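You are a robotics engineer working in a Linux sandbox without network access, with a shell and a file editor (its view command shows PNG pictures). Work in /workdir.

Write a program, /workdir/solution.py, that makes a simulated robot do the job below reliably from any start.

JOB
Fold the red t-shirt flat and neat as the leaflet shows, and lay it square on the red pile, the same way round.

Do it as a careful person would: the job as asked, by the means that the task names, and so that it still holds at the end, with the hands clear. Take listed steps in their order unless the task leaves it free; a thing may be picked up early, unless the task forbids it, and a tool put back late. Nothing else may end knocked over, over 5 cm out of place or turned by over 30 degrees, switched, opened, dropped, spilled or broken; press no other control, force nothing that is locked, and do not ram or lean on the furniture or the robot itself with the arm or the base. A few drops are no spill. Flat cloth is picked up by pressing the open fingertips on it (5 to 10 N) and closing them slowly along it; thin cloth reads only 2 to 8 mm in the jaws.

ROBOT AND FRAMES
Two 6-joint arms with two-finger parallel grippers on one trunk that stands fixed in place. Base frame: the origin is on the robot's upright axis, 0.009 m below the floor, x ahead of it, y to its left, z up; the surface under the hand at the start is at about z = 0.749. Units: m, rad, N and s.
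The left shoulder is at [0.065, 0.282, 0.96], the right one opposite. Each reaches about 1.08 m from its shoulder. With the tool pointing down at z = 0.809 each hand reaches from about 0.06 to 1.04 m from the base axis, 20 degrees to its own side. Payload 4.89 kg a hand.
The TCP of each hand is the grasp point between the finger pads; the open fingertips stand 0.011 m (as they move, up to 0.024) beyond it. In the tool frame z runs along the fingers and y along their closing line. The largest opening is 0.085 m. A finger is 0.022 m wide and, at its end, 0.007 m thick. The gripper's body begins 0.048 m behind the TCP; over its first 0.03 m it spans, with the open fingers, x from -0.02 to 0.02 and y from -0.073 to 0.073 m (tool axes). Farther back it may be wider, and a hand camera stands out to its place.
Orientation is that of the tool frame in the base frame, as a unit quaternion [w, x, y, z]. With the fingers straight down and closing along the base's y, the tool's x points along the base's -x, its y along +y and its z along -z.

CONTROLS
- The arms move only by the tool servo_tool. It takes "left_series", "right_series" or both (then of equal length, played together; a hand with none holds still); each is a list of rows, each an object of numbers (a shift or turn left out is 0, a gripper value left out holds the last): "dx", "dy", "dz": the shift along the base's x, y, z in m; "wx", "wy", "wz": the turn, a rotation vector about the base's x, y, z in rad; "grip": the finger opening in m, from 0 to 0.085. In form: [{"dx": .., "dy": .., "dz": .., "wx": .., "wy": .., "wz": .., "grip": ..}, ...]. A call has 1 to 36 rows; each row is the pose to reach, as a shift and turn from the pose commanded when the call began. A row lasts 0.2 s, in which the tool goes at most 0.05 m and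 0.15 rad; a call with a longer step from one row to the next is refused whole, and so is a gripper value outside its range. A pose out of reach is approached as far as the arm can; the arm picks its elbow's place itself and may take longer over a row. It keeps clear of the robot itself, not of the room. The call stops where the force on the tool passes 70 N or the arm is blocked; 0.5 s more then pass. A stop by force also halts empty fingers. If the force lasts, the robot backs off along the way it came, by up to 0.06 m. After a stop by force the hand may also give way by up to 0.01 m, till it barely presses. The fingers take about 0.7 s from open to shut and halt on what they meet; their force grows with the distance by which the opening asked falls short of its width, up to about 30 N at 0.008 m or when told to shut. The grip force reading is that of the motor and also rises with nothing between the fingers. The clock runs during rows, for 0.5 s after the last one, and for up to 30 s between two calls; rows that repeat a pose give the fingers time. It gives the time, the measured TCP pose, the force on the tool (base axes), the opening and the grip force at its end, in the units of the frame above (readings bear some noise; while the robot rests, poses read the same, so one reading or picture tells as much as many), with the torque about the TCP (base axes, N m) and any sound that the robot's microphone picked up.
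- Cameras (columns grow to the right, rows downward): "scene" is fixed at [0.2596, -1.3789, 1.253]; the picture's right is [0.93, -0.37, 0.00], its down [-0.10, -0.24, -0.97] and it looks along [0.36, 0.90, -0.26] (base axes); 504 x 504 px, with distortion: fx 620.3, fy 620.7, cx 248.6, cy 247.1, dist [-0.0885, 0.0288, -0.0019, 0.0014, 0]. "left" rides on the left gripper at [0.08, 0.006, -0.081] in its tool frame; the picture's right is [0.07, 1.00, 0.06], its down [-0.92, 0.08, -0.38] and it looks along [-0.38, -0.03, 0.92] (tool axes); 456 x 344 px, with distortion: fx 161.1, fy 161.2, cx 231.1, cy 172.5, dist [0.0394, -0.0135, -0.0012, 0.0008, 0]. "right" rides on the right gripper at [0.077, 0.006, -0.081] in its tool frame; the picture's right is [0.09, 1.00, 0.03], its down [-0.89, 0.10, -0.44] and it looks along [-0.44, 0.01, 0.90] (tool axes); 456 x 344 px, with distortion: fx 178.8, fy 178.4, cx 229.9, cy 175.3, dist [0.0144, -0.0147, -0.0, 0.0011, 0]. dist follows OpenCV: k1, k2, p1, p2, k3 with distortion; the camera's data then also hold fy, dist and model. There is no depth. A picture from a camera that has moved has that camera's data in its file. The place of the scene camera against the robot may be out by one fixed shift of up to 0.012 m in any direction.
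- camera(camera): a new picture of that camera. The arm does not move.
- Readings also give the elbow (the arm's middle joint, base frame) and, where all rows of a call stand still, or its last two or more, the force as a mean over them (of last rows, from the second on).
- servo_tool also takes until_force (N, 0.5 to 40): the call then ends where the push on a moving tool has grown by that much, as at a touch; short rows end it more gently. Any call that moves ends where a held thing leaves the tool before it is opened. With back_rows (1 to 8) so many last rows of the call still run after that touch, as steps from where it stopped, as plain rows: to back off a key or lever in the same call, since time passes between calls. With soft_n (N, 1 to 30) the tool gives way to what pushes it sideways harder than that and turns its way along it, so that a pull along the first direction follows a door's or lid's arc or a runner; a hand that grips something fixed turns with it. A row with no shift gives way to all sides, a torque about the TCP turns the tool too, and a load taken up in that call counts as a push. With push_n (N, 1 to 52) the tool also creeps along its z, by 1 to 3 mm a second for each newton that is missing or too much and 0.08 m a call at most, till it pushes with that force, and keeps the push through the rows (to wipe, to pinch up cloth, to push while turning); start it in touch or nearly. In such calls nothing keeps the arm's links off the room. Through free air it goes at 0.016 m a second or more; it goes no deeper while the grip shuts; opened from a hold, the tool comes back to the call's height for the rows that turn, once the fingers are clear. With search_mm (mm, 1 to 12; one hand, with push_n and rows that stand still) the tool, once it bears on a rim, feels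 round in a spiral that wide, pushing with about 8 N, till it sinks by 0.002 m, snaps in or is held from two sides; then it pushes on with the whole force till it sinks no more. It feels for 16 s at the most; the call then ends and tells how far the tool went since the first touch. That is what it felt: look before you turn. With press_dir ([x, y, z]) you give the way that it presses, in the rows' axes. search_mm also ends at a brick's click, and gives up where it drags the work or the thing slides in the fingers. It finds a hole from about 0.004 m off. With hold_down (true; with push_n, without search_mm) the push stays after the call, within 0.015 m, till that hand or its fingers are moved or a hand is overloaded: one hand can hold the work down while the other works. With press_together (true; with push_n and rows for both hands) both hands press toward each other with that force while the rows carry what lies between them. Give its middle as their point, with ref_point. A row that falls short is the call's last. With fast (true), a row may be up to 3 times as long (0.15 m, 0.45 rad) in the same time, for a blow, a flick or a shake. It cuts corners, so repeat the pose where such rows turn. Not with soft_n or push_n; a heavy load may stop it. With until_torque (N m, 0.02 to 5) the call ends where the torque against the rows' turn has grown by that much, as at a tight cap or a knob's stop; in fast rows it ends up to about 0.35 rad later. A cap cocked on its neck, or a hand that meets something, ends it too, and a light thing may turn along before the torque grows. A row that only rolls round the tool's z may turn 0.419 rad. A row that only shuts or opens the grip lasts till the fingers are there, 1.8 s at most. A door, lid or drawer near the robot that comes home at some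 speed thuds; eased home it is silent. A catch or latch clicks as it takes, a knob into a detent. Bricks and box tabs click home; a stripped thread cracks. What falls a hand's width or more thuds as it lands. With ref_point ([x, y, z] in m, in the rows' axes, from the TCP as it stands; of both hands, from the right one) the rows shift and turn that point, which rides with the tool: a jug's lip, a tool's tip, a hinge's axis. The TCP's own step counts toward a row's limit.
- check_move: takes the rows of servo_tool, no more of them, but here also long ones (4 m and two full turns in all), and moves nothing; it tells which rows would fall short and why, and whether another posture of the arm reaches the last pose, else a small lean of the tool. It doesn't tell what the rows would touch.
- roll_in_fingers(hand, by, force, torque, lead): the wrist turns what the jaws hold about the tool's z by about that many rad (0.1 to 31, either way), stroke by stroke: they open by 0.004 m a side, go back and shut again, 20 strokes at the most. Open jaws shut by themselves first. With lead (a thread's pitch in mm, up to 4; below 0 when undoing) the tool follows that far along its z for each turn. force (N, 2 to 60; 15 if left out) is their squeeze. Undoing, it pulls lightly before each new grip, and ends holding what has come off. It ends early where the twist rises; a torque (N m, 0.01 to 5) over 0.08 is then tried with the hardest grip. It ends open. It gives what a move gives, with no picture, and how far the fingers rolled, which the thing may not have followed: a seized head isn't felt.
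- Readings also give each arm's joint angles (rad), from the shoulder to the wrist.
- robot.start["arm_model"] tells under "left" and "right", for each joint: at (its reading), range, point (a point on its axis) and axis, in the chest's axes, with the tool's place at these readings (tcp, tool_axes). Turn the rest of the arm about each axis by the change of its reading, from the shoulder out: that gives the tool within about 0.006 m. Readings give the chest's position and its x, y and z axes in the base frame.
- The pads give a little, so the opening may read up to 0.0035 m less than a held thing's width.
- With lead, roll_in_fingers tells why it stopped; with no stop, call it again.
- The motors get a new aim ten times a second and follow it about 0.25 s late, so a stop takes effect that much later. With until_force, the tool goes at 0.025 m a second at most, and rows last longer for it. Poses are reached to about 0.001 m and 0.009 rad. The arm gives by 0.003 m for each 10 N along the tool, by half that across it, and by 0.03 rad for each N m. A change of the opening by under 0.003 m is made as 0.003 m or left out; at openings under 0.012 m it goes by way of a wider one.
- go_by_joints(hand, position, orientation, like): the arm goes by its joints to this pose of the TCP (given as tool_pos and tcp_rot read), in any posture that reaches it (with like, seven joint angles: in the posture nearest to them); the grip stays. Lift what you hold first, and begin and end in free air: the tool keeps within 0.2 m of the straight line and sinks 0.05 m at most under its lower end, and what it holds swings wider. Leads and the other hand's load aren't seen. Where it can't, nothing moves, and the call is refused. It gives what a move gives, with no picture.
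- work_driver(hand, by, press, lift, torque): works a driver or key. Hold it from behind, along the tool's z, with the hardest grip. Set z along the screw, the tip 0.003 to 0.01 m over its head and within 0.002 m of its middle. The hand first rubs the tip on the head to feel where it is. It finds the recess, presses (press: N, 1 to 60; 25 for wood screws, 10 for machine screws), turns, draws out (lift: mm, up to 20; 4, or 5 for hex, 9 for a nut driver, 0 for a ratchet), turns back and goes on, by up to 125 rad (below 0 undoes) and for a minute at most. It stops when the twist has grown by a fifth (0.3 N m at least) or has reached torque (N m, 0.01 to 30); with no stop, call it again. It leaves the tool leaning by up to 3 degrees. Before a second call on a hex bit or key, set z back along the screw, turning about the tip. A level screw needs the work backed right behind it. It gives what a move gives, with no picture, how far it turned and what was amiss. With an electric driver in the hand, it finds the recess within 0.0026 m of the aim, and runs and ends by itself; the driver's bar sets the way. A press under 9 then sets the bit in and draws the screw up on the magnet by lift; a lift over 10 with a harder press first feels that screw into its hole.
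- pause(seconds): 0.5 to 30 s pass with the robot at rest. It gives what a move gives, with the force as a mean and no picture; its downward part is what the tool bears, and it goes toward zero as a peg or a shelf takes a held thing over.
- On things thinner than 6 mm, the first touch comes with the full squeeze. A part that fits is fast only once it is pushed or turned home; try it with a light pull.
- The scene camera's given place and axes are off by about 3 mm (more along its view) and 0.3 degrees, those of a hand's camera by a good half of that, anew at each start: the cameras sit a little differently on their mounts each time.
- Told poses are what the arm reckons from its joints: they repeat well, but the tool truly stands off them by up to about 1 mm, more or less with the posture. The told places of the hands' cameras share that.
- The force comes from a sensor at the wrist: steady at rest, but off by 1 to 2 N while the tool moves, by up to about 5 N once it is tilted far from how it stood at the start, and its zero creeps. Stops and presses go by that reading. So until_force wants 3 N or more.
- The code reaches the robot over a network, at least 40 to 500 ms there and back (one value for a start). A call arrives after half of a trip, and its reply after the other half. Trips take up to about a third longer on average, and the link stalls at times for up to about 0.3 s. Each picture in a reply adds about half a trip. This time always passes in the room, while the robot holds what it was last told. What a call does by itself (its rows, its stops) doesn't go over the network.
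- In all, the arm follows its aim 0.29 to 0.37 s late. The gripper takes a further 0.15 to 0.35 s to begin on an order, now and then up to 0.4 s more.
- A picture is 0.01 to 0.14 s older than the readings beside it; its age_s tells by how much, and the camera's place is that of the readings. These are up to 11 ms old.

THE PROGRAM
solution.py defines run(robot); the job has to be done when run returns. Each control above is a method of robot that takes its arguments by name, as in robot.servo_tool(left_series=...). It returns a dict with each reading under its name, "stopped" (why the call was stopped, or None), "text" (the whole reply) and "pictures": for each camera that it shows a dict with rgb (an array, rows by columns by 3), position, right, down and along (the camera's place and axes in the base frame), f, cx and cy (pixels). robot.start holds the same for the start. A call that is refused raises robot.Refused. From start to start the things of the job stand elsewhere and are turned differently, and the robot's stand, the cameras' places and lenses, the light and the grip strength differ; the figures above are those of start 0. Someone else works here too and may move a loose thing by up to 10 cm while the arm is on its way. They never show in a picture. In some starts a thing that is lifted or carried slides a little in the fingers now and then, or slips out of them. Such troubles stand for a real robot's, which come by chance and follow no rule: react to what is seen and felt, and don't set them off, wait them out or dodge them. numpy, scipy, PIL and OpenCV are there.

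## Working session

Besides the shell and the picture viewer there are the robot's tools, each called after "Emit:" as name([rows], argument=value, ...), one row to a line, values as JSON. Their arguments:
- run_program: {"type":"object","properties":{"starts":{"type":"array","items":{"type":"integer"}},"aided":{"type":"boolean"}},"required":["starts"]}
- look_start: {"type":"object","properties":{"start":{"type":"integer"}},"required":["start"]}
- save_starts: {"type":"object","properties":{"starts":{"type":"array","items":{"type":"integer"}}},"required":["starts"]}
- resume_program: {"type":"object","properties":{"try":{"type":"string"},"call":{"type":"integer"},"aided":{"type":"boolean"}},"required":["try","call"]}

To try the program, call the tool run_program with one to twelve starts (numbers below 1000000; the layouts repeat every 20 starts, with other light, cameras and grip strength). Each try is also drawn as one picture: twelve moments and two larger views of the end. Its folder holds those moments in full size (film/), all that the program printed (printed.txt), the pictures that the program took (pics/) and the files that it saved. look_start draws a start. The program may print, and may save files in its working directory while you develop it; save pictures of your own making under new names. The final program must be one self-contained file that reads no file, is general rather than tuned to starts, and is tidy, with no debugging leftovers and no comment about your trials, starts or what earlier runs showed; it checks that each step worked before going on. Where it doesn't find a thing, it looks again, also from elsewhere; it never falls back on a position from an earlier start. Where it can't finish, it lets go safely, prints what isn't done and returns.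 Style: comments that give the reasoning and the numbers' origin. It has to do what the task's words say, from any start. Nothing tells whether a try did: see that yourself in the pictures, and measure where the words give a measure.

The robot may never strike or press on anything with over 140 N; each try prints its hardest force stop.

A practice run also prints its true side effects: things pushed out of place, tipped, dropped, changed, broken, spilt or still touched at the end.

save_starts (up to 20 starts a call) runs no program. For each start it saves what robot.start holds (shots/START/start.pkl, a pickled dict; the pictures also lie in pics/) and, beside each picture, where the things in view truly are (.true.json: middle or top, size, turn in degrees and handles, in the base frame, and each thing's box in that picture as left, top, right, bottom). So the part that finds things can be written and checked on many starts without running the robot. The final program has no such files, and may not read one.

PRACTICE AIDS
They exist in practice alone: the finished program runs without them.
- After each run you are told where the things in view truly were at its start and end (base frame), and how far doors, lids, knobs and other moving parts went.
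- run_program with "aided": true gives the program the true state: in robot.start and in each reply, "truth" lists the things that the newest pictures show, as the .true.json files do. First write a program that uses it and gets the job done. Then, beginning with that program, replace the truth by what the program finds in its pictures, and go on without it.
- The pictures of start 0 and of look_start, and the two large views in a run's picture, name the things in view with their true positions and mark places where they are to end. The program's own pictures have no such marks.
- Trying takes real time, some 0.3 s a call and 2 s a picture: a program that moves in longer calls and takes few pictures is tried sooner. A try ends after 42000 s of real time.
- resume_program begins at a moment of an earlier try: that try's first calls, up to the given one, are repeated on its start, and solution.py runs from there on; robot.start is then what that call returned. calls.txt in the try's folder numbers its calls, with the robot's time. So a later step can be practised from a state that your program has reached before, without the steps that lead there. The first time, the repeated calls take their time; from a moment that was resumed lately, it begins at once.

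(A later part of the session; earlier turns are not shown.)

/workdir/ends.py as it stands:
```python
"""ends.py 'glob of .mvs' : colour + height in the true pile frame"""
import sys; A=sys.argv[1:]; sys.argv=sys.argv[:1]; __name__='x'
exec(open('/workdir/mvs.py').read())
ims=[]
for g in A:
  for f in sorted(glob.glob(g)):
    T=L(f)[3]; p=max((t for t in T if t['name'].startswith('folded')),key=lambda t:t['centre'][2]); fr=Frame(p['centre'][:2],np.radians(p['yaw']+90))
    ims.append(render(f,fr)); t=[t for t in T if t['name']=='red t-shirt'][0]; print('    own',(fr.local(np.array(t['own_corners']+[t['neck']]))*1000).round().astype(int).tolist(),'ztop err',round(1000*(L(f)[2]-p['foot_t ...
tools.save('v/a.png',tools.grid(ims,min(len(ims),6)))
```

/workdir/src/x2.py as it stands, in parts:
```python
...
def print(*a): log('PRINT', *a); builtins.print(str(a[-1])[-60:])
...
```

```bash
cd /workdir && cat sights.py off.py env.py ed.py cfg.py; for s in 200 203 205 208 210 212; do echo "== $s"; grep -h '>>\|^fit\|PRINT' runs/025_start$s/log.txt | cut -c1-60 | tr '\n' '|' | sed 's/ cpu=[0-9]*//g' | cut -c1-900; echo; done
```

```text
"""sights.py cols half res 'glob of .sight' : top views (x up, y left)"""
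import sys,glob,pickle,os,tools,numpy as np,cv2
n,half,res=int(sys.argv[1]),float(sys.argv[2]),float(sys.argv[3]); ims=[]
for g in sys.argv[4:]:
  for f in sorted(glob.glob(g)):
    z,rim,pr,t=pickle.load(open(f,'rb'))[:4]; k=int(os.path.basename(f)[:3]); c=(rim.max(0)+rim.min(0))/2
    ps=[pickle.load(open(q,'rb')) for q in sorted(glob.glob(os.path.dirname(f)+'/*.pkl')) if k-3<=int(os.path.basename(q)[:3])<=k]
    A=dict(x0=c[0]-half,x1=c[0]+half,y0=c[1]-half,y1=c[1]+half,res=res)
    def hid(p): return 1-tools.ortho(p,z+.005,rgb=1-p['hidden'],**A)
    ps.sort(key=lambda p:hid(p).mean()); im=tools.ortho(ps[0],z+.005,**A)
    if len(ps)>1: h=hid(ps[0])>0; im[h]=tools.ortho(ps[1],z+.005,**A)[h]
    px=lambda q:np.stack([(A['y1']-np.array(q)[...,1])/res,(A['x1']-np.array(q)[...,0])/res],-1).round().astype(int)
    for q in px(rim[::4]): cv2.circle(im,tuple(q),0,(0,255,0))
    if t:
        for j,q in enumerate(t['own_corners']+[t['neck']]): cv2.circle(im,tuple(px(q)),2,(0,0,255),-1); cv2.putText(im,'0123n'[j],tuple(px(q)+3),0,.4,(255,255,255))
    cv2.putText(im,f.split('start')[-1].replace('pk/','')[:-6]+(f" top {1000*(t['top_z']-z):.0f}" if t else ''),(3,14),0,.5,(255,255,0),1); ims.append(im)
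tools.save('v/a.png',tools.grid(ims,n))
"""offline Job on saved pictures"""
import os,sys,pickle,glob
sys.path.insert(0,'/workdir'); import tools
exec(''.join(open(f'/workdir/src/{n}.py').read() for n in ('a_head','b_vision','c_arms','d_shirt','e_scout','f_moves','g_job')))
np.set_printoptions(precision=3,suppress=True,linewidth=200); log=print
L=lambda f:pickle.load(open(f,'rb'))
class R0: start=L('/workdir/shots/2/start.pkl'); Refused=KeyError
def job_of(run,st):
    job=Job(R0); d=f'/workdir/runs/{run}_start{st}'; r=job.room
    R=L(d+'/room.pkl') if os.path.exists(d+'/room.pkl') else L('/workdir/rooms.pkl')[int(st)]
    r.z=R['z']; r.table=Frame(*R['table'],TABLE_SIZE); r.leaflet=Frame(*R['leaflet'],LEAFLET_SIZE); r.pile=Frame(*R['pile'],(.23,.21)); r.pile_height=R.get('pile_height',.06); job.dir=d
    return job
def sight_of(job,k):
    S=L(f'{job.dir}/pk/{k:03d}.sight'); job.scout.shirt_at=S[1].mean(0); job.truth=S[3]; job.pics=[]
    for n in range(k,0,-2):
        f=glob.glob(f'{job.dir}/pk/{n:03d}_*.pkl')
        if not f or len(job.pics)>=3 and not len(job.scout.shirt_in(job.pics)[1]): break
        job.pics.append(L(f[0]))
    return job.scout.shirt_in(job.pics)[0]
def all_sights(pattern):
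    for f in sorted(glob.glob(pattern)):
        run,st=f.split('/')[1].split('_start'); job=job_of(run,st); k=int(os.path.basename(f)[:3]); yield f'{run}/{st}:{k}',job,sight_of(job,k)
import sys; sys.path.insert(0,"/workdir")
import pickle,sys,glob,tools,json
exec(''.join(open(f'/workdir/src/{n}.py').read() for n in ('a_head','b_vision','c_arms','d_shirt','e_scout','f_moves')))
np.set_printoptions(precision=3,suppress=True,linewidth=200)
S0=pickle.load(open('/workdir/shots/2/start.pkl','rb')); arms={h:Arm(h,S0) for h in HANDS}; ROOMS=pickle.load(open('/workdir/rooms.pkl','rb'))
L=lambda f:pickle.load(open(f,'rb'))
log=print
def room_of(i):
    R=ROOMS[i]; r=Room(); r.z=R['z']; r.table=Frame(*R['table'],TABLE_SIZE); r.leaflet=Frame(*R['leaflet'],LEAFLET_SIZE); r.pile=Frame(*R['pile'],(.23,.21)); r.pile_height=.06; return r
def why(pl,tracks,order,pressed=(0,)):
    for h,t in zip(order,tracks):
        for half in (0,np.pi):
            P,B,C=pl.choices(h,t,pressed,half); b,o,s=arms[h].shape(P[:,0])
            print(h,half>0,'cost',C.min(-1).round(1),'over',o.round(2),'spare',s.round(2),'room',pl.room.gap(b).round(2))
def sub(f,a,b,n=1):
    f='/workdir/src/'+f+'.py'; s=open(f).read(); assert a in s,(f,a); assert n==0 or s.count(a)==n,(f,a,s.count(a)); open(f,'w').write(s.replace(a,b))
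def between(f,a,b,new):
    f='/workdir/src/'+f+'.py'; s=open(f).read(); i=s.index(a); j=s.index(b,i+1) if b else len(s); open(f,'w').write(s[:i]+new+s[j:])
ROOM=122; SRC='runs/013_start122'; PICS=(119,121,123); FRAME=(0.55,0.143,181.6)
def nudge(job, spot, shift, force):
    hands=job.hands; z=job.room.z+job.room.pile_height; pile=job.room.pile
    pose=pose_at(pile.world(spot), z+0.06, pile.axes[1])
    hands.go({'right':raised(pose,0.02)},0.085)
    hands.follow({'right':[raised(pose,-0.062)]},0.02)
    hands.play({'right':np.array([hands.pose['right']]*6)},push_n=force,press_dir=[0,0,-1])
    hands.follow({'right':[hands.pose['right']+np.r_[np.array(shift)@pile.axes,0,0,0,0]]},0.01,push_n=force,press_dir=[0,0,-1])
    hands.follow({'right':[raised(hands.pose['right'],0.06)]}); hands.robot.camera(camera='scene')
def experiment(job, sight):
    hands=job.hands; cam=lambda *c:[hands.robot.camera(camera=x) for x in c]; room=job.room
    pile=room.pile; room.pile=Frame(pile.world((-.05,.02)),pile.angle,pile.size)
    plan = job.pile_plan(sight); room.pile=pile
    log(hands.clearance({h:p[5:] for h,p in plan.items()}), *[t[5:] for t in plan.values()])
    if 'DRY' in globals(): return
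    job.scout.still_there=lambda *a:True
    job.fingers.pinch(sight, plan, 4, CREASE_OPENING)
    hands.follow({hand: track[1:7] for hand, track in plan.items()})
    hands.follow({hand: track[7:] for hand, track in plan.items()}, [0.035]*3+[0.02])
    job.fingers.let_go(plan)
    mvs(job, room.pile.centre, room.z+.06, 'end')
    cam('scene')
    nudge(job,(-0.03,0.02),(0.05,-.02),5)
    mvs(job, room.pile.centre, room.z+.06, 'pat')
    cam('scene')
== 200
>> shake_out|>> lay_by_hem|fit ((), False) 0.08 [0.648 0.061] 85.3|fit ((1,), False) 0.073 [0.578 0.07 ] 86.5|fit ((-1,), False) 0.072 [0.718 0.058] 84.1|>> lay_by_hem|fit ((), False) 0.08 [0.642 0.068] 85.4|fit ((1,), False) 0.071 [0.584 0.079] 82.1|fit ((-1,), False) 0.072 [0.713 0.065] 84.6|>> lay_by_hem|fit ((), False) 0.069 [0.65  0.072] 83.9|fit ((1,), False) 0.073 [0.596 0.083] 79.1|fit ((-1,), False) 0.077 [0.721 0.068] 84.6|>> lay_by_hem|fit ((), False) 0.076 [0.641 0.095] 83.7|fit ((1,), False) 0.077 [0.587 0.113] 78.5|fit ((-1,), False) 0.076 [0.713 0.095] 84.1|>> lay_by_hem|fit ((), False) 0.077 [0.642 0.092] 83.7|fit ((1,), False) 0.078 [0.589 0.112] 78.6|fit ((-1,), False) 0.074 [0.714 0.096] 84.3|>> lay_by_hem|fit ((), False) 0.073 [0.645 0.094] 82.4|fit ((1,), False) 0.079 [0.591 0.115] 77.4|fit ((-1,), False) 0.076 [0.719 0.097] 83.1|>> lay_by_hem|fit ((), False) 0.074 [

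== 203
>> shake_out|>> lay_by_hem|fit ((), False) 0.018 [0.637 0.044] 183.5|>> fold_side|fit ((), False) 0.164 [0.64  0.046] 184.0|fit ((1,), False) 0.089 [ 0.647 -0.027] 185.0|fit ((-1,), False) 0.019 [0.639 0.045] 184.2|>> fold_side|fit ((1, -1), False) 0.009 [0.642 0.042] 183.0|>> fold_hem|fit ((1, -1), True) 0.016 [0.63  0.045] 184.0|>> put_on_pile|

== 205
>> shake_out|>> lay_by_hem|fit ((), False) 0.019 [0.644 0.065] 177.9|>> fold_side|fit ((), False) 0.161 [0.646 0.062] 177.7|fit ((1,), False) 0.013 [0.646 0.06 ] 177.8|fit ((-1,), False) 0.089 [0.65  0.133] 177.2|>> fold_side|fit ((1, -1), False) 0.011 [0.649 0.059] 178.7|>> fold_hem|fit ((1, -1), True) 0.01 [0.634 0.062] 179.7|>> put_on_pile|

== 208
>> shake_out|>> lay_by_hem|>> shake_out|>> lay_by_hem|fit ((1,), False) 0.071 [0.658 0.174] -67.0|fit ((-1,), False) 0.077 [0.571 0.102] -55.0|>> lay_by_hem|fit ((1,), False) 0.075 [0.709 0.098] -143.9|fit ((-1,), False) 0.075 [0.623 0.177] -131.6|>> lay_by_hem|>> shake_out|>> lay_by_hem|fit ((), False) 0.151 [0.576 0.062] -12.8|fit ((1,), False) 0.135 [0.57  0.113] 28.0|fit ((-1,), False) 0.102 [0.576 0.062] -12.9|>> lay_by_hem|fit ((), False) 0.075 [0.632 0.078] 201.2|fit ((1,), False) 0.07 [0.652 0.051] 211.6|fit ((-1,), False) 0.075 [0.605 0.145] 199.7|>> lay_by_hem|>> shake_out|>> lay_by_hem|PRINT Trying again: the shirt is no longer where it was seen|>> put_down|>> shake_out|>> shake_out|>> lay_by_hem|>> shake_out|>> lay_by_hem|PRINT Not done time|

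== 210
>> shake_out|>> lay_by_hem|fit ((), False) 0.046 [0.57  0.254] 145.1|>> lay_by_hem|fit ((), False) 0.049 [0.573 0.252] 146.0|>> lay_by_hem|fit ((), False) 0.055 [0.579 0.254] 145.7|fit ((1,), False) 0.087 [0.546 0.216] 137.0|fit ((-1,), False) 0.118 [0.579 0.254] 144.0|>> lay_by_hem|fit ((), False) 0.053 [0.581 0.257] 145.7|>> lay_by_hem|fit ((), False) 0.048 [0.583 0.256] 145.8|>> lay_by_hem|fit ((), False) 0.053 [0.579 0.26 ] 145.0|fit ((1,), False) 0.092 [0.543 0.225] 136.7|fit ((-1,), False) 0.124 [0.58 0.26] 143.8|>> lay_by_hem|fit ((), False) 0.052 [0.579 0.256] 145.8|fit ((1,), False) 0.087 [0.545 0.221] 137.1|fit ((-1,), False) 0.119 [0.58  0.255] 144.6|>> lay_by_hem|fit ((), False) 0.051 [0.581 0.257] 145.8|fit ((1,), False) 0.089 [0.549 0.217] 138.8|fit ((-1,), False) 0.093 [0.596 0.292] 155.6|>> lay_by_hem|fit ((), False) 0.05 [0.581 0.258] 145.8|fit ((1,), False) 0.091 [0.547

== 212
>> shake_out|PRINT Trying again: stopped in row 4 (right hand): the held |>> put_down|>> shake_out|>> shake_out|>> shake_out|>> lay_by_hem|fit ((1,), False) 0.108 [ 0.62  -0.048] 172.7|fit ((-1,), False) 0.109 [0.586 0.047] 193.1|>> lay_by_hem|fit ((1,), False) 0.069 [ 0.66  -0.101] 186.2|fit ((-1,), False) 0.122 [0.602 0.027] 188.0|>> lay_by_hem|fit ((1,), False) 0.069 [ 0.632 -0.098] 187.9|fit ((-1,), False) 0.108 [0.595 0.023] 194.8|>> lay_by_hem|fit ((1,), False) 0.071 [ 0.631 -0.095] 188.7|fit ((-1,), False) 0.115 [0.589 0.025] 195.8|>> lay_by_hem|fit ((1,), False) 0.075 [ 0.628 -0.063] 188.3|fit ((-1,), False) 0.106 [0.598 0.055] 200.1|>> lay_by_hem|fit ((1,), False) 0.074 [ 0.607 -0.123] 174.4|fit ((-1,), False) 0.109 [ 0.597 -0.   ] 184.1|>> lay_by_hem|fit ((1,), False) 0.076 [ 0.609 -0.135] 176.0|fit ((-1,), False) 0.112 [ 0.6  -0.01] 185.7|>> lay_by_hem|fit ((1,),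 False) 0.078 
```

```bash
cd /workdir && ls runs/025_start200/pk/*.sight | head -4 | tr '\n' ' ' > /tmp/a; ls runs/025_start210/pk/*.sight | head -4 | tr '\n' ' ' >> /tmp/a; ls runs/025_start203/pk/*.sight | head -4 | tr '\n' ' ' >> /tmp/a;  ls runs/025_start208/pk/*.sight | head -4 | tr '\n' ' ' >> /tmp/a; python3 sights.py 4 0.36 0.002 $(cat /tmp/a)
```

```text
(no output)
```

View /workdir/v/a.png

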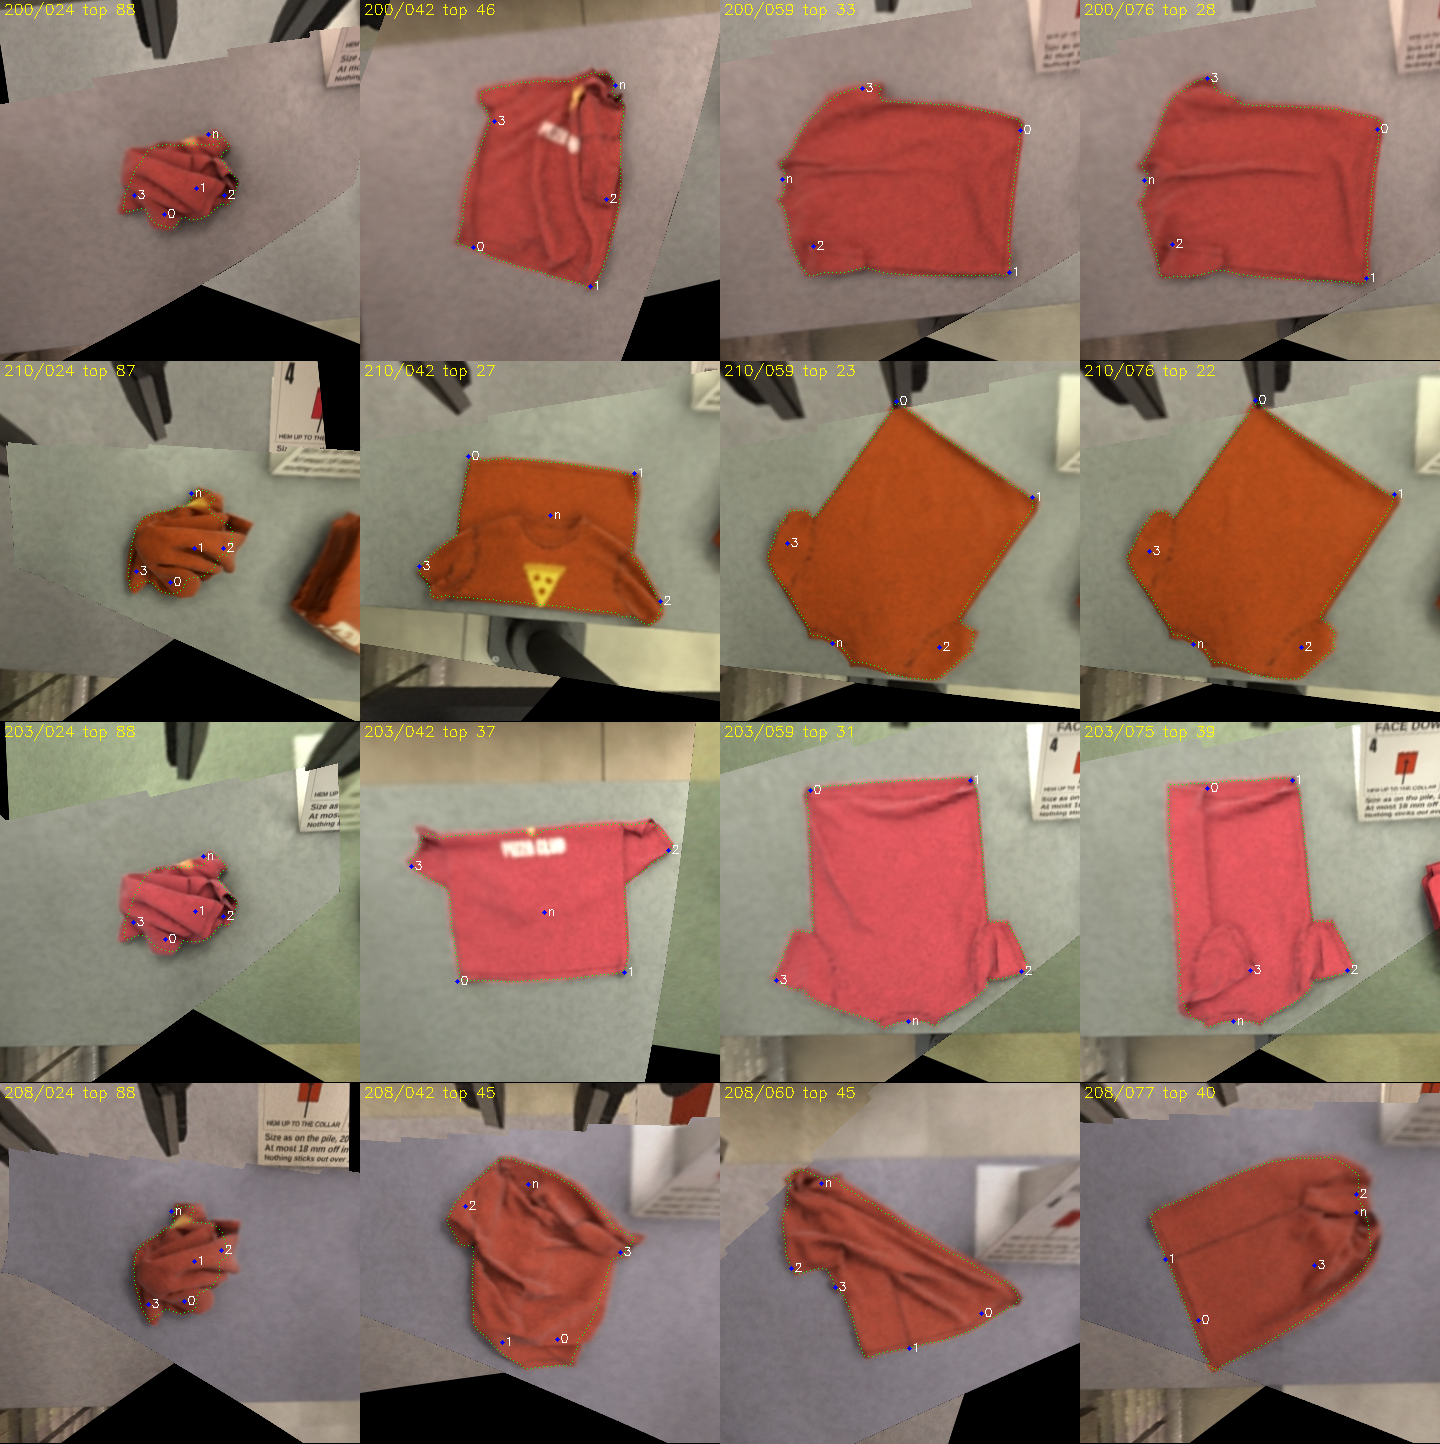

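```bash
cd /workdir && python3 ends.py 'runs/025*/end.mvs' | cut -c1-200
```

```text
runs/025_start203/end.mvs height pct 5/50/90/99 [18. 28. 34. 37.] 39 [[-117, 92], [-113, -103], [100, -118], [97, 92]]
    own [[93, 30], [106, -101], [30, 26], [16, -41], [108, 8]] ztop err -2
runs/025_start205/end.mvs height pct 5/50/90/99 [12. 27. 34. 40.] 43 [[-123, -97], [96, -110], [111, 99], [-116, 99]]
    own [[112, 44], [92, -98], [27, 15], [3, -23], [107, 0]] ztop err -3
```

View /workdir/v/a.png

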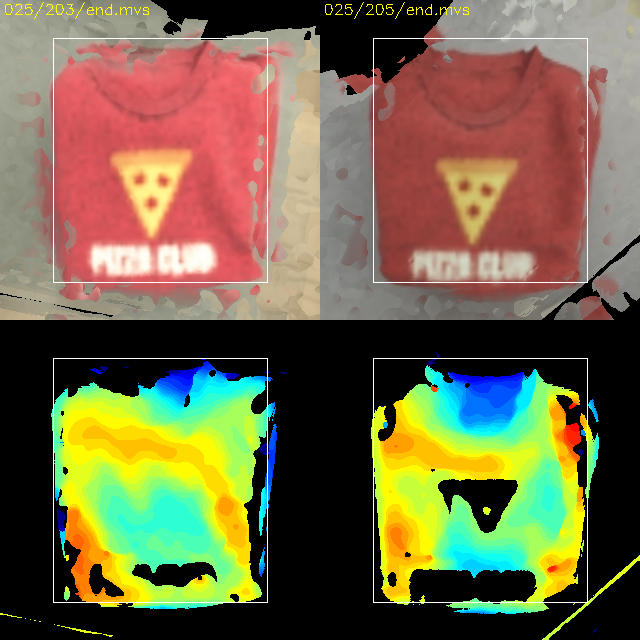

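```bash
cd /workdir && for s in 203 205; do echo == $s; grep -h 'truth\|>>' runs/025_start$s/log.txt | cut -c1-150 | tail -18; done; python3 - <<'E'
import pickle
for s in (203,205):
    p,c,z,a=pickle.load(open(f'/workdir/runs/025_start{s}/end.mvs','rb'))
    for t in a:
        if 'shirt' in t['name']: print({k:v for k,v in t.items() if k!='box'})
E
python3 sights.py 3 0.3 0.0012 runs/025_start203/pk/0[79]*.sight runs/025_start203/pk/1*.sight runs/025_start205/pk/0[79]*.sight runs/025_start205/pk/1*.sight
```

```text
== 203
#34   truth [[0.668, 0.339, 0.744], [0.685, 0.005, 0.753], [0.933, -0.072, 0.762], [0.899, 0.433, 0.746]] [0.806, 0.165, 0.743] 0.799 0.62
#38   truth [[0.668, 0.34, 0.744], [0.686, 0.005, 0.753], [0.931, -0.083, 0.744], [0.899, 0.431, 0.743]] [0.806, 0.166, 0.743] 0.779 0.66
>> lay_by_hem cpu=13
#51   truth [[0.84, 0.223, 0.772], [0.859, -0.101, 0.766], [0.502, -0.201, 0.745], [0.483, 0.289, 0.743]] [0.403, 0.026, 0.744] 0.778 0.93
#55   truth [[0.864, 0.221, 0.761], [0.883, -0.099, 0.755], [0.502, -0.201, 0.745], [0.483, 0.289, 0.743]] [0.402, 0.026, 0.744] 0.773 0.96
>> fold_side cpu=37
#67   truth [[0.867, 0.095, 0.782], [0.886, -0.091, 0.755], [0.507, -0.201, 0.745], [0.499, 0.007, 0.757]] [0.405, 0.028, 0.744] 0.782 0.73
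#71   truth [[0.87, 0.079, 0.751], [0.886, -0.091, 0.755], [0.507, -0.201, 0.745], [0.507, -0.006, 0.757]] [0.405, 0.028, 0.744] 0.781 0.73
>> fold_side cpu=38
#83   truth [[0.871, 0.074, 0.75], [0.879, -0.004, 0.774], [0.491, 0.059, 0.761], [0.507, -0.006, 0.755]] [0.406, 0.029, 0.743] 0.781 0.54
#87   truth [[0.871, 0.074, 0.75], [0.882, 0.012, 0.756], [0.498, 0.073, 0.761], [0.507, -0.003, 0.754]] [0.406, 0.034, 0.743] 0.781 0.54
>> fold_hem cpu=40
#99   truth [[0.403, 0.058, 0.779], [0.42, -0.014, 0.775], [0.503, 0.074, 0.757], [0.512, -0.002, 0.753]] [0.412, 0.036, 0.743] 0.79 0.26
#100   truth [[0.404, 0.058, 0.779], [0.42, -0.014, 0.775], [0.503, 0.074, 0.757], [0.512, -0.002, 0.753]] [0.412, 0.036, 0.743] 0.79 0.26
#103   truth [[0.39, 0.059, 0.749], [0.397, -0.013, 0.747], [0.505, 0.073, 0.756], [0.512, -0.002, 0.753]] [0.412, 0.036, 0.743] 0.79 0.27
>> put_on_pile cpu=41
#118   truth [[0.701, -0.417, 0.821], [0.743, -0.543, 0.81], [0.642, -0.434, 0.819], [0.641, -0.503, 0.822]] [0.72, -0.436, 0.808] 0.846 0.27
#121   truth [[0.703, -0.417, 0.819], [0.743, -0.543, 0.809], [0.642, -0.434, 0.819], [0.642, -0.503, 0.821]] [0.722, -0.436, 0.806] 0.841 0.29
== 205
>> lay_by_hem cpu=14
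#51   truth [[0.88, 0.234, 0.756], [0.855, -0.102, 0.756], [0.506, -0.164, 0.739], [0.537, 0.309, 0.733]] [0.41, 0.072, 0.733] 0.769 0.92
#52   truth [[0.88, 0.234, 0.756], [0.855, -0.102, 0.755], [0.506, -0.164, 0.739], [0.537, 0.309, 0.733]] [0.41, 0.072, 0.733] 0.769 0.92
#55   truth [[0.891, 0.229, 0.749], [0.878, -0.106, 0.746], [0.506, -0.164, 0.739], [0.537, 0.309, 0.733]] [0.41, 0.072, 0.733] 0.76 0.95
>> fold_side cpu=29
#67   truth [[0.892, 0.226, 0.748], [0.882, 0.0, 0.759], [0.52, 0.091, 0.746], [0.537, 0.31, 0.733]] [0.412, 0.071, 0.733] 0.767 0.75
#71   truth [[0.892, 0.226, 0.748], [0.883, 0.006, 0.745], [0.526, 0.096, 0.741], [0.537, 0.31, 0.733]] [0.412, 0.071, 0.733] 0.759 0.76
>> fold_side cpu=31
#83   truth [[0.885, 0.091, 0.77], [0.886, 0.014, 0.745], [0.529, 0.095, 0.739], [0.53, 0.037, 0.751]] [0.415, 0.072, 0.733] 0.772 0.53
#84   truth [[0.885, 0.091, 0.769], [0.886, 0.014, 0.745], [0.529, 0.095, 0.739], [0.53, 0.037, 0.751]] [0.415, 0.072, 0.733] 0.772 0.53
#87   truth [[0.88, 0.068, 0.746], [0.886, 0.014, 0.745], [0.529, 0.091, 0.74], [0.53, 0.025, 0.751]] [0.416, 0.068, 0.733] 0.771 0.53
>> fold_hem cpu=32
#99   truth [[0.409, 0.085, 0.747], [0.422, 0.018, 0.763], [0.531, 0.091, 0.74], [0.531, 0.025, 0.749]] [0.419, 0.068, 0.733] 0.776 0.26
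#100   truth [[0.409, 0.085, 0.748], [0.422, 0.018, 0.763], [0.531, 0.091, 0.74], [0.531, 0.025, 0.749]] [0.419, 0.068, 0.733] 0.776 0.26
#103   truth [[0.408, 0.086, 0.734], [0.404, 0.017, 0.74], [0.531, 0.091, 0.74], [0.531, 0.025, 0.748]] [0.419, 0.068, 0.733] 0.773 0.27
>> put_on_pile cpu=33
#118   truth [[0.739, -0.423, 0.805], [0.645, -0.534, 0.816], [0.651, -0.402, 0.814], [0.61, -0.422, 0.799]] [0.712, -0.459, 0.803] 0.835 0.27
#121   truth [[0.739, -0.424, 0.802], [0.647, -0.534, 0.815], [0.652, -0.404, 0.814], [0.611, -0.423, 0.799]] [0.712, -0.459, 0.8] 0.834 0.29
{'name': 'red t-shirt', 'centre': [0.602, -0.471, 0.817], 'corners': [[0.484, -0.4, 0.834], [0.529, -0.59, 0.831], [0.74, -0.561, 0.804], [0.694, -0.356, 0.816]], 'top_z': 0.841, 'own_corners': [[0.703, -0.417, 0.819], [0.743, -0.543, 0.809], [0.642, -0.434, 0.819], [0.642, -0.503, 0.821]], 'lies_open': 0.29, 'neck': [0.722, -0.436, 0.806]}
{'name': 'folded red t-shirt', 'centre': [0.618, -0.466, 0.794], 'size': [0.215, 0.244, 0.021], 'yaw': -78.0, 'tilt': 0, 'foot_top_z': [0.783, 0.804]}
{'name': 'folded red t-shirt', 'centre': [0.624, -0.467, 0.773], 'size': [0.215, 0.244, 0.021], 'yaw': -77.0, 'tilt': 0, 'foot_top_z': [0.761, 0.785]}
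{'name': 'folded red t-shirt', 'centre': [0.629, -0.459, 0.752], 'size': [0.215, 0.244, 0.021], 'yaw': -80.0, 'tilt': 0, 'foot_top_z': [0.74, 0.764]}
{'name': 'shirt leaflet', 'centre': [0.913, -0.425, 0.874], 'size': [0.42, 0.193, 0.265], 'yaw': -87.0, 'tilt': 0, 'foot_top_z': [0.742, 1.007]}
{'name': 'red t-shirt', 'centre': [0.609, -0.394, 0.807], 'corners': [[0.465, -0.419, 0.806], [0.644, -0.546, 0.799], [0.768, -0.377, 0.811], [0.575, -0.257, 0.809]], 'top_z': 0.834, 'own_corners': [[0.739, -0.424, 0.802], [0.647, -0.534, 0.815], [0.652, -0.404, 0.814], [0.611, -0.423, 0.799]], 'lies_open': 0.29, 'neck': [0.712, -0.459, 0.8]}
{'name': 'folded red t-shirt', 'centre': [0.621, -0.402, 0.784], 'size': [0.215, 0.244, 0.021], 'yaw': -122.0, 'tilt': 0, 'foot_top_z': [0.773, 0.794]}
{'name': 'folded red t-shirt', 'centre': [0.62, -0.405, 0.763], 'size': [0.215, 0.244, 0.021], 'yaw': -121.0, 'tilt': 0, 'foot_top_z': [0.751, 0.775]}
{'name': 'folded red t-shirt', 'centre': [0.628, -0.403, 0.742], 'size': [0.215, 0.244, 0.021], 'yaw': -123.0, 'tilt': 0, 'foot_top_z': [0.73, 0.754]}
{'name': 'shirt leaflet', 'centre': [0.925, -0.476, 0.864], 'size': [0.42, 0.193, 0.265], 'yaw': -96.0, 'tilt': 0, 'foot_top_z': [0.732, 0.997]}
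```

View /workdir/v/a.png

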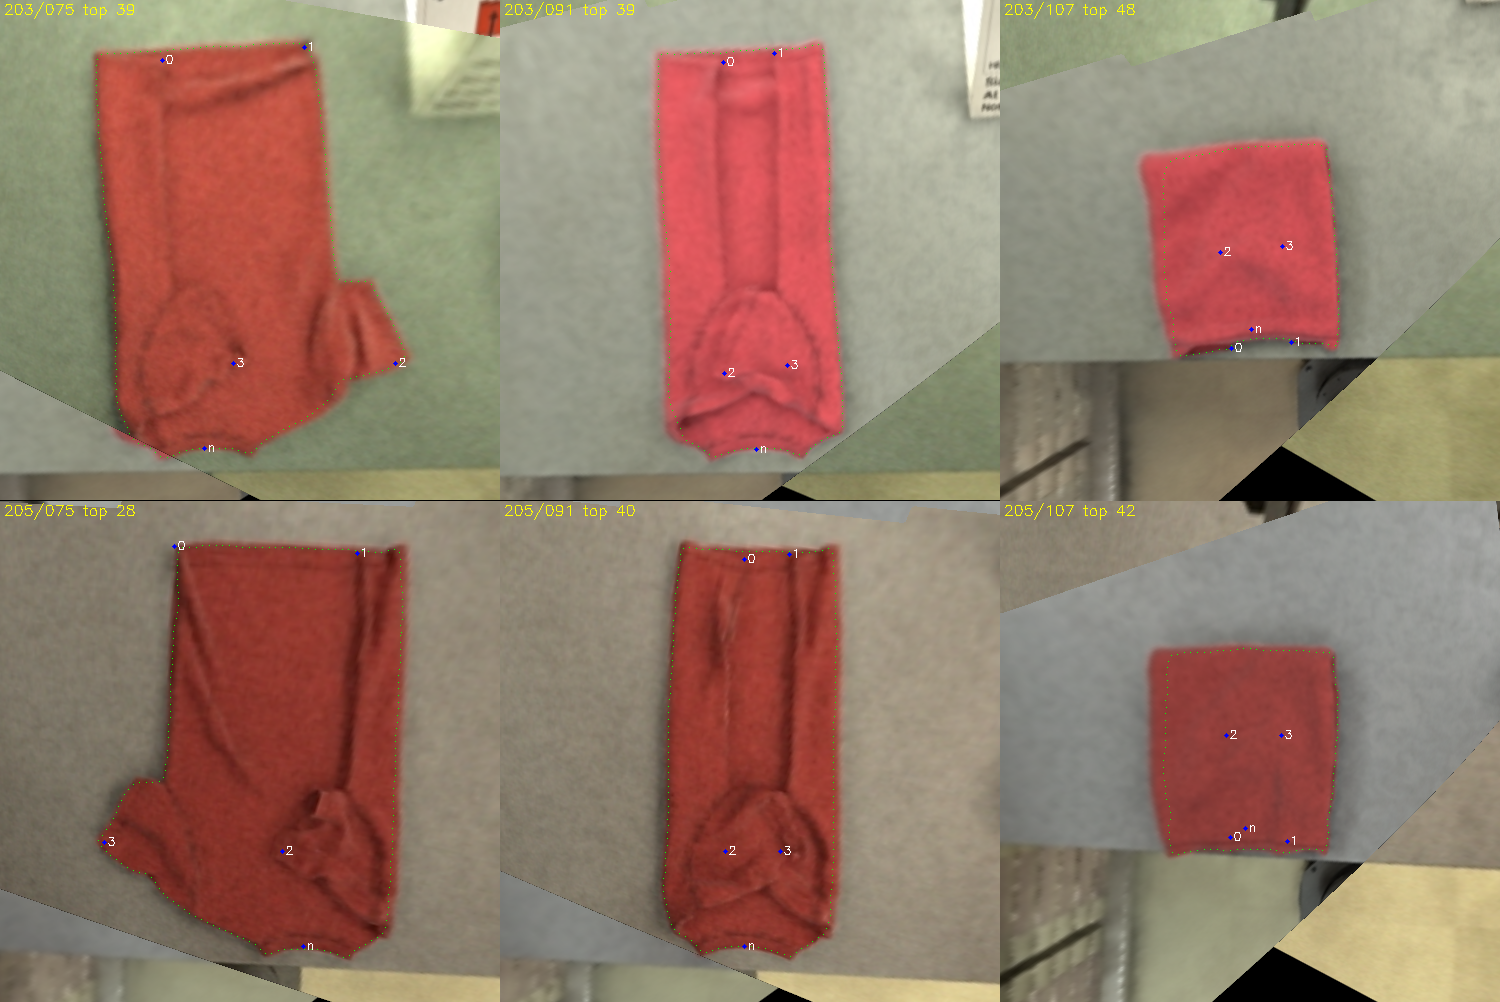

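```bash
cd /workdir && python3 sights.py 3 0.3 0.0012 runs/025_start200/pk/0[459]*.sight  runs/025_start200/pk/12*.sight runs/025_start210/pk/0[45]*.sight; cat t_tips.py; ls runs/*/pk/*.sight | wc -l
```

```text
exec(open('/workdir/off.py').read())
ims=[]
for f in sys.argv[1:]:
  for name,job,s in all_sights(f):
    z=job.room.z; c=s.centre; half=max(.17,np.abs(s.rim-c).max()+.02); res=half/155; A=dict(x0=c[0]-half,x1=c[0]+half,y0=c[1]-half,y1=c[1]+half,res=res)
    im=tools.ortho(job.pics[-1],z+.005,**A); px=lambda q:np.stack([(A['y1']-np.array(q)[...,1])/res,(A['x1']-np.array(q)[...,0])/res],-1).round().astype(int)
    for q in px(s.rim): cv2.circle(im,tuple(q),0,(0,255,0))
    for k,a,inw in s.corners(widest=np.radians(140)): cv2.putText(im,str(round(np.degrees(a))),tuple(px(s.rim[k])),0,.4,(255,255,0))
    for j,pair in enumerate(job.tips(s)[:3]):
        cost=job.planner.plan([[pinch_pose(t[0],z,t[1])] for t in pair])[0]
        cv2.line(im,tuple(px(pair[0][0])),tuple(px(pair[1][0])),((255,255,255),(0,255,255),(0,0,255))[j]); cv2.putText(im,f'{cost:.0f} {pair[0][2]+pair[1][2]-np.linalg.norm(pair[0][0]-pair[1][0]):.3f}',(3,30+14*j),0,.45,((255,255,255),(0,255,255),(0,0,255))[j])
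    cv2.putText(im,name,(3,14),0,.5,(255,255,0),1); ims.append(im)
tools.save('v/a.png',tools.grid(ims,6))
114
```

View /workdir/v/a.png

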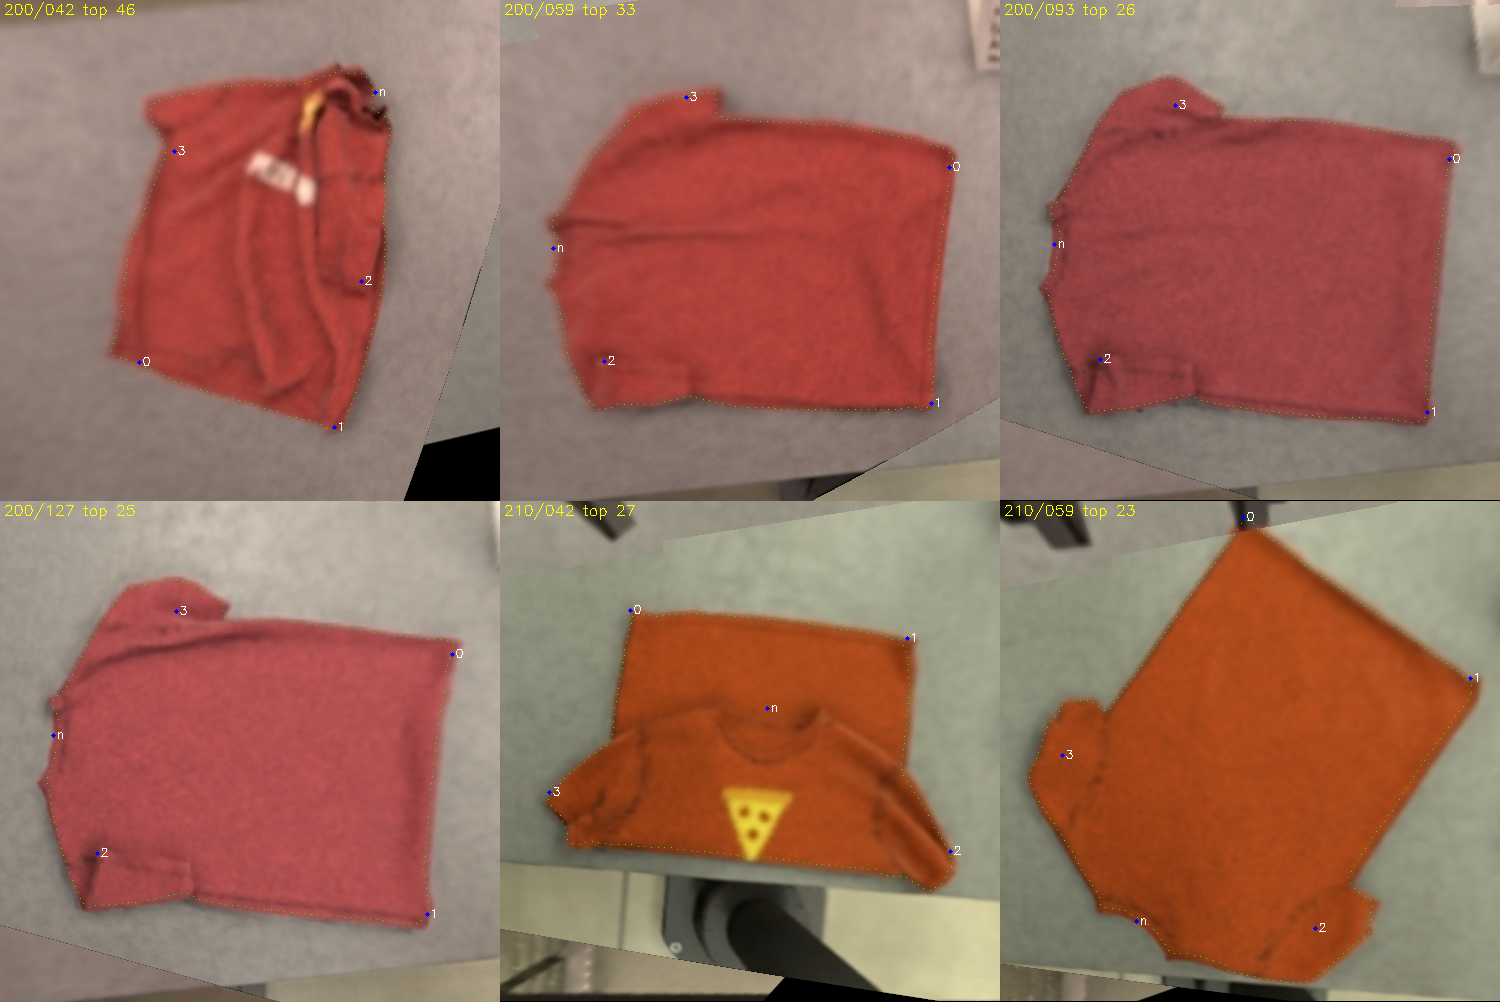

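```bash
cd /workdir && cat roomview.py t_steps.py mkroom.py | cut -c1-260; python3 -c "
import pickle; print(sorted(pickle.load(open('rooms.pkl','rb'))))"; python3 roomview.py 0 2 7 18 19 28 38 207 223 227 247 13
```

```text
exec(open('/workdir/env.py').read())
def view(i,extra=None):
    r=room_of(i); pl=Planner(arms,r); im=np.full((420,560,3),255,'u1'); px=lambda q:np.stack([270-np.array(q)[...,1]*250,370-np.array(q)[...,0]*250],-1).round().astype('i4')
    g=lattice(np.arange(.1,1.3,.02),np.arange(-1.1,1.1,.02)).reshape(-1,2)
    for h,c,o in (('left',(255,120,120),0),('right',(120,120,255),2)):
        tr=np.array([[pose_at(p,r.z+.005,p-arms[h].base[:2])] for p in g]); ok=np.min([pl.choices(h,tr,(0,),t)[2].min(-1)[:,0] for t in (0,np.pi)],0)<100
        for q in px(g[ok]): cv2.circle(im,tuple(q+o),1,c,-1)
    for F,c in ((r.table,(0,0,0)),(r.leaflet,(0,150,0)),(r.pile,(200,0,0))): cv2.polylines(im,[px(F.corners())],True,c,2)
    for a in arms.values(): cv2.circle(im,tuple(px(a.base[:2])),8,(0,0,0),-1)
    cv2.circle(im,tuple(px(ROOMS[i]['heap'][0])),25,(200,0,0),2); cv2.putText(im,str(i),(5,20),0,.7,(0,0,0))
    if extra: extra(im,px)
    return im
if __name__=='__main__': tools.save('v/a.png',tools.grid([view(int(i)) for i in sys.argv[1:]],3))
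exec(open('/workdir/off.py').read())
import time
exec(sys.argv[1])
for i in map(int,sys.argv[2:]):
    job=Job(R0); R=L('rooms.pkl')[i]; r=job.room; r.z=R['z']; r.table=Frame(*R['table'],TABLE_SIZE); r.leaflet=Frame(*R['leaflet'],LEAFLET_SIZE); r.pile=Frame(*R['pile'],(.23,.21)); r.pile_height=.06
    hp=lambda f,z:[[pinch_pose(f.world((BITE-TOP,s*(HALF_WIDTH-BITE))),z,f.axes[0])] for s in(1,-1)]
    steps={'lay':(OUTLINE,lay_tracks,()),'hempinch':(OUTLINE,hp,(0,)),'side+':(OUTLINE,lambda f,z:side_tracks(f,z,1),(0,)),'side-':(OUTLINE,lambda f,z:side_tracks(f,z,-1),(0,)),
      '2nd+':(folded_outline((-1,)),lambda f,z:side_tracks(f,z,1),(0,)),'2nd-':(folded_outline((1,)),lambda f,z:side_tracks(f,z,-1),(0,)),'hem':(folded_outline((1,-1)),hem_tracks,(0,)),'lift':(folded_outline((1,-1),True),lift_tracks,(0,))}
    print('room',i,'     0     90    180   270')
    for n,(o,st,pr) in steps.items():
        out=''
        for a in range(0,360,15):
            fs=job.places(o,[np.radians(a)])
            if not fs: out+=' '; continue
            c=job.rough_costs(fs,st,pressed=pr); ks=[k for k in np.argsort(c) if c[k]<100]; ks=ks[::len(ks)//8+1]
            b=min([job.planner.plan(st(fs[k],r.z),pressed=pr)[0] for k in ks]+[999]); out+='.' if not ks else 'x' if b>100 else str(min(9,int(b/2)))
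        print(f'  {n:10}',out,flush=True)
"""mkroom.py run start z pile_call shirtx shirty calls..."""
exec(open('/workdir/env.py').read())
run,st,z,pc=sys.argv[1:5]; z=float(z); d=f'runs/{run}_start{st}'
P=lambda n:L(glob.glob(f'{d}/pk/{int(n):03d}_*.pkl')[0])
pics=[P(n) for n in (2,3,5,6)]
sc=[f for f in sorted(glob.glob(d+'/pics/*scene.png'))][1]
sh=find_shirts(pics,z); allp=pics+[tools.loadpic(sc)]
t=find_table(allp,z,sh[0]); l=find_leaflet(allp,z,t); sh=find_shirts(pics,z,t); p,pr=find_pile(P(pc),z+.055,sh[1])
R=dict(z=z,table=(t.centre,t.angle),leaflet=(l.centre,l.angle),pile=(p.centre,p.angle),heap=(sh[0],0))
print(R,p.size); ROOMS[int(st)]=R; pickle.dump(ROOMS,open('rooms.pkl','wb'))
[0, 1, 2, 4, 6, 7, 8, 10, 12, 13, 16, 18, 19, 22, 24, 28, 32, 36, 38, 122, 200, 203, 205, 207, 208, 210, 212, 223, 227, 247]
```

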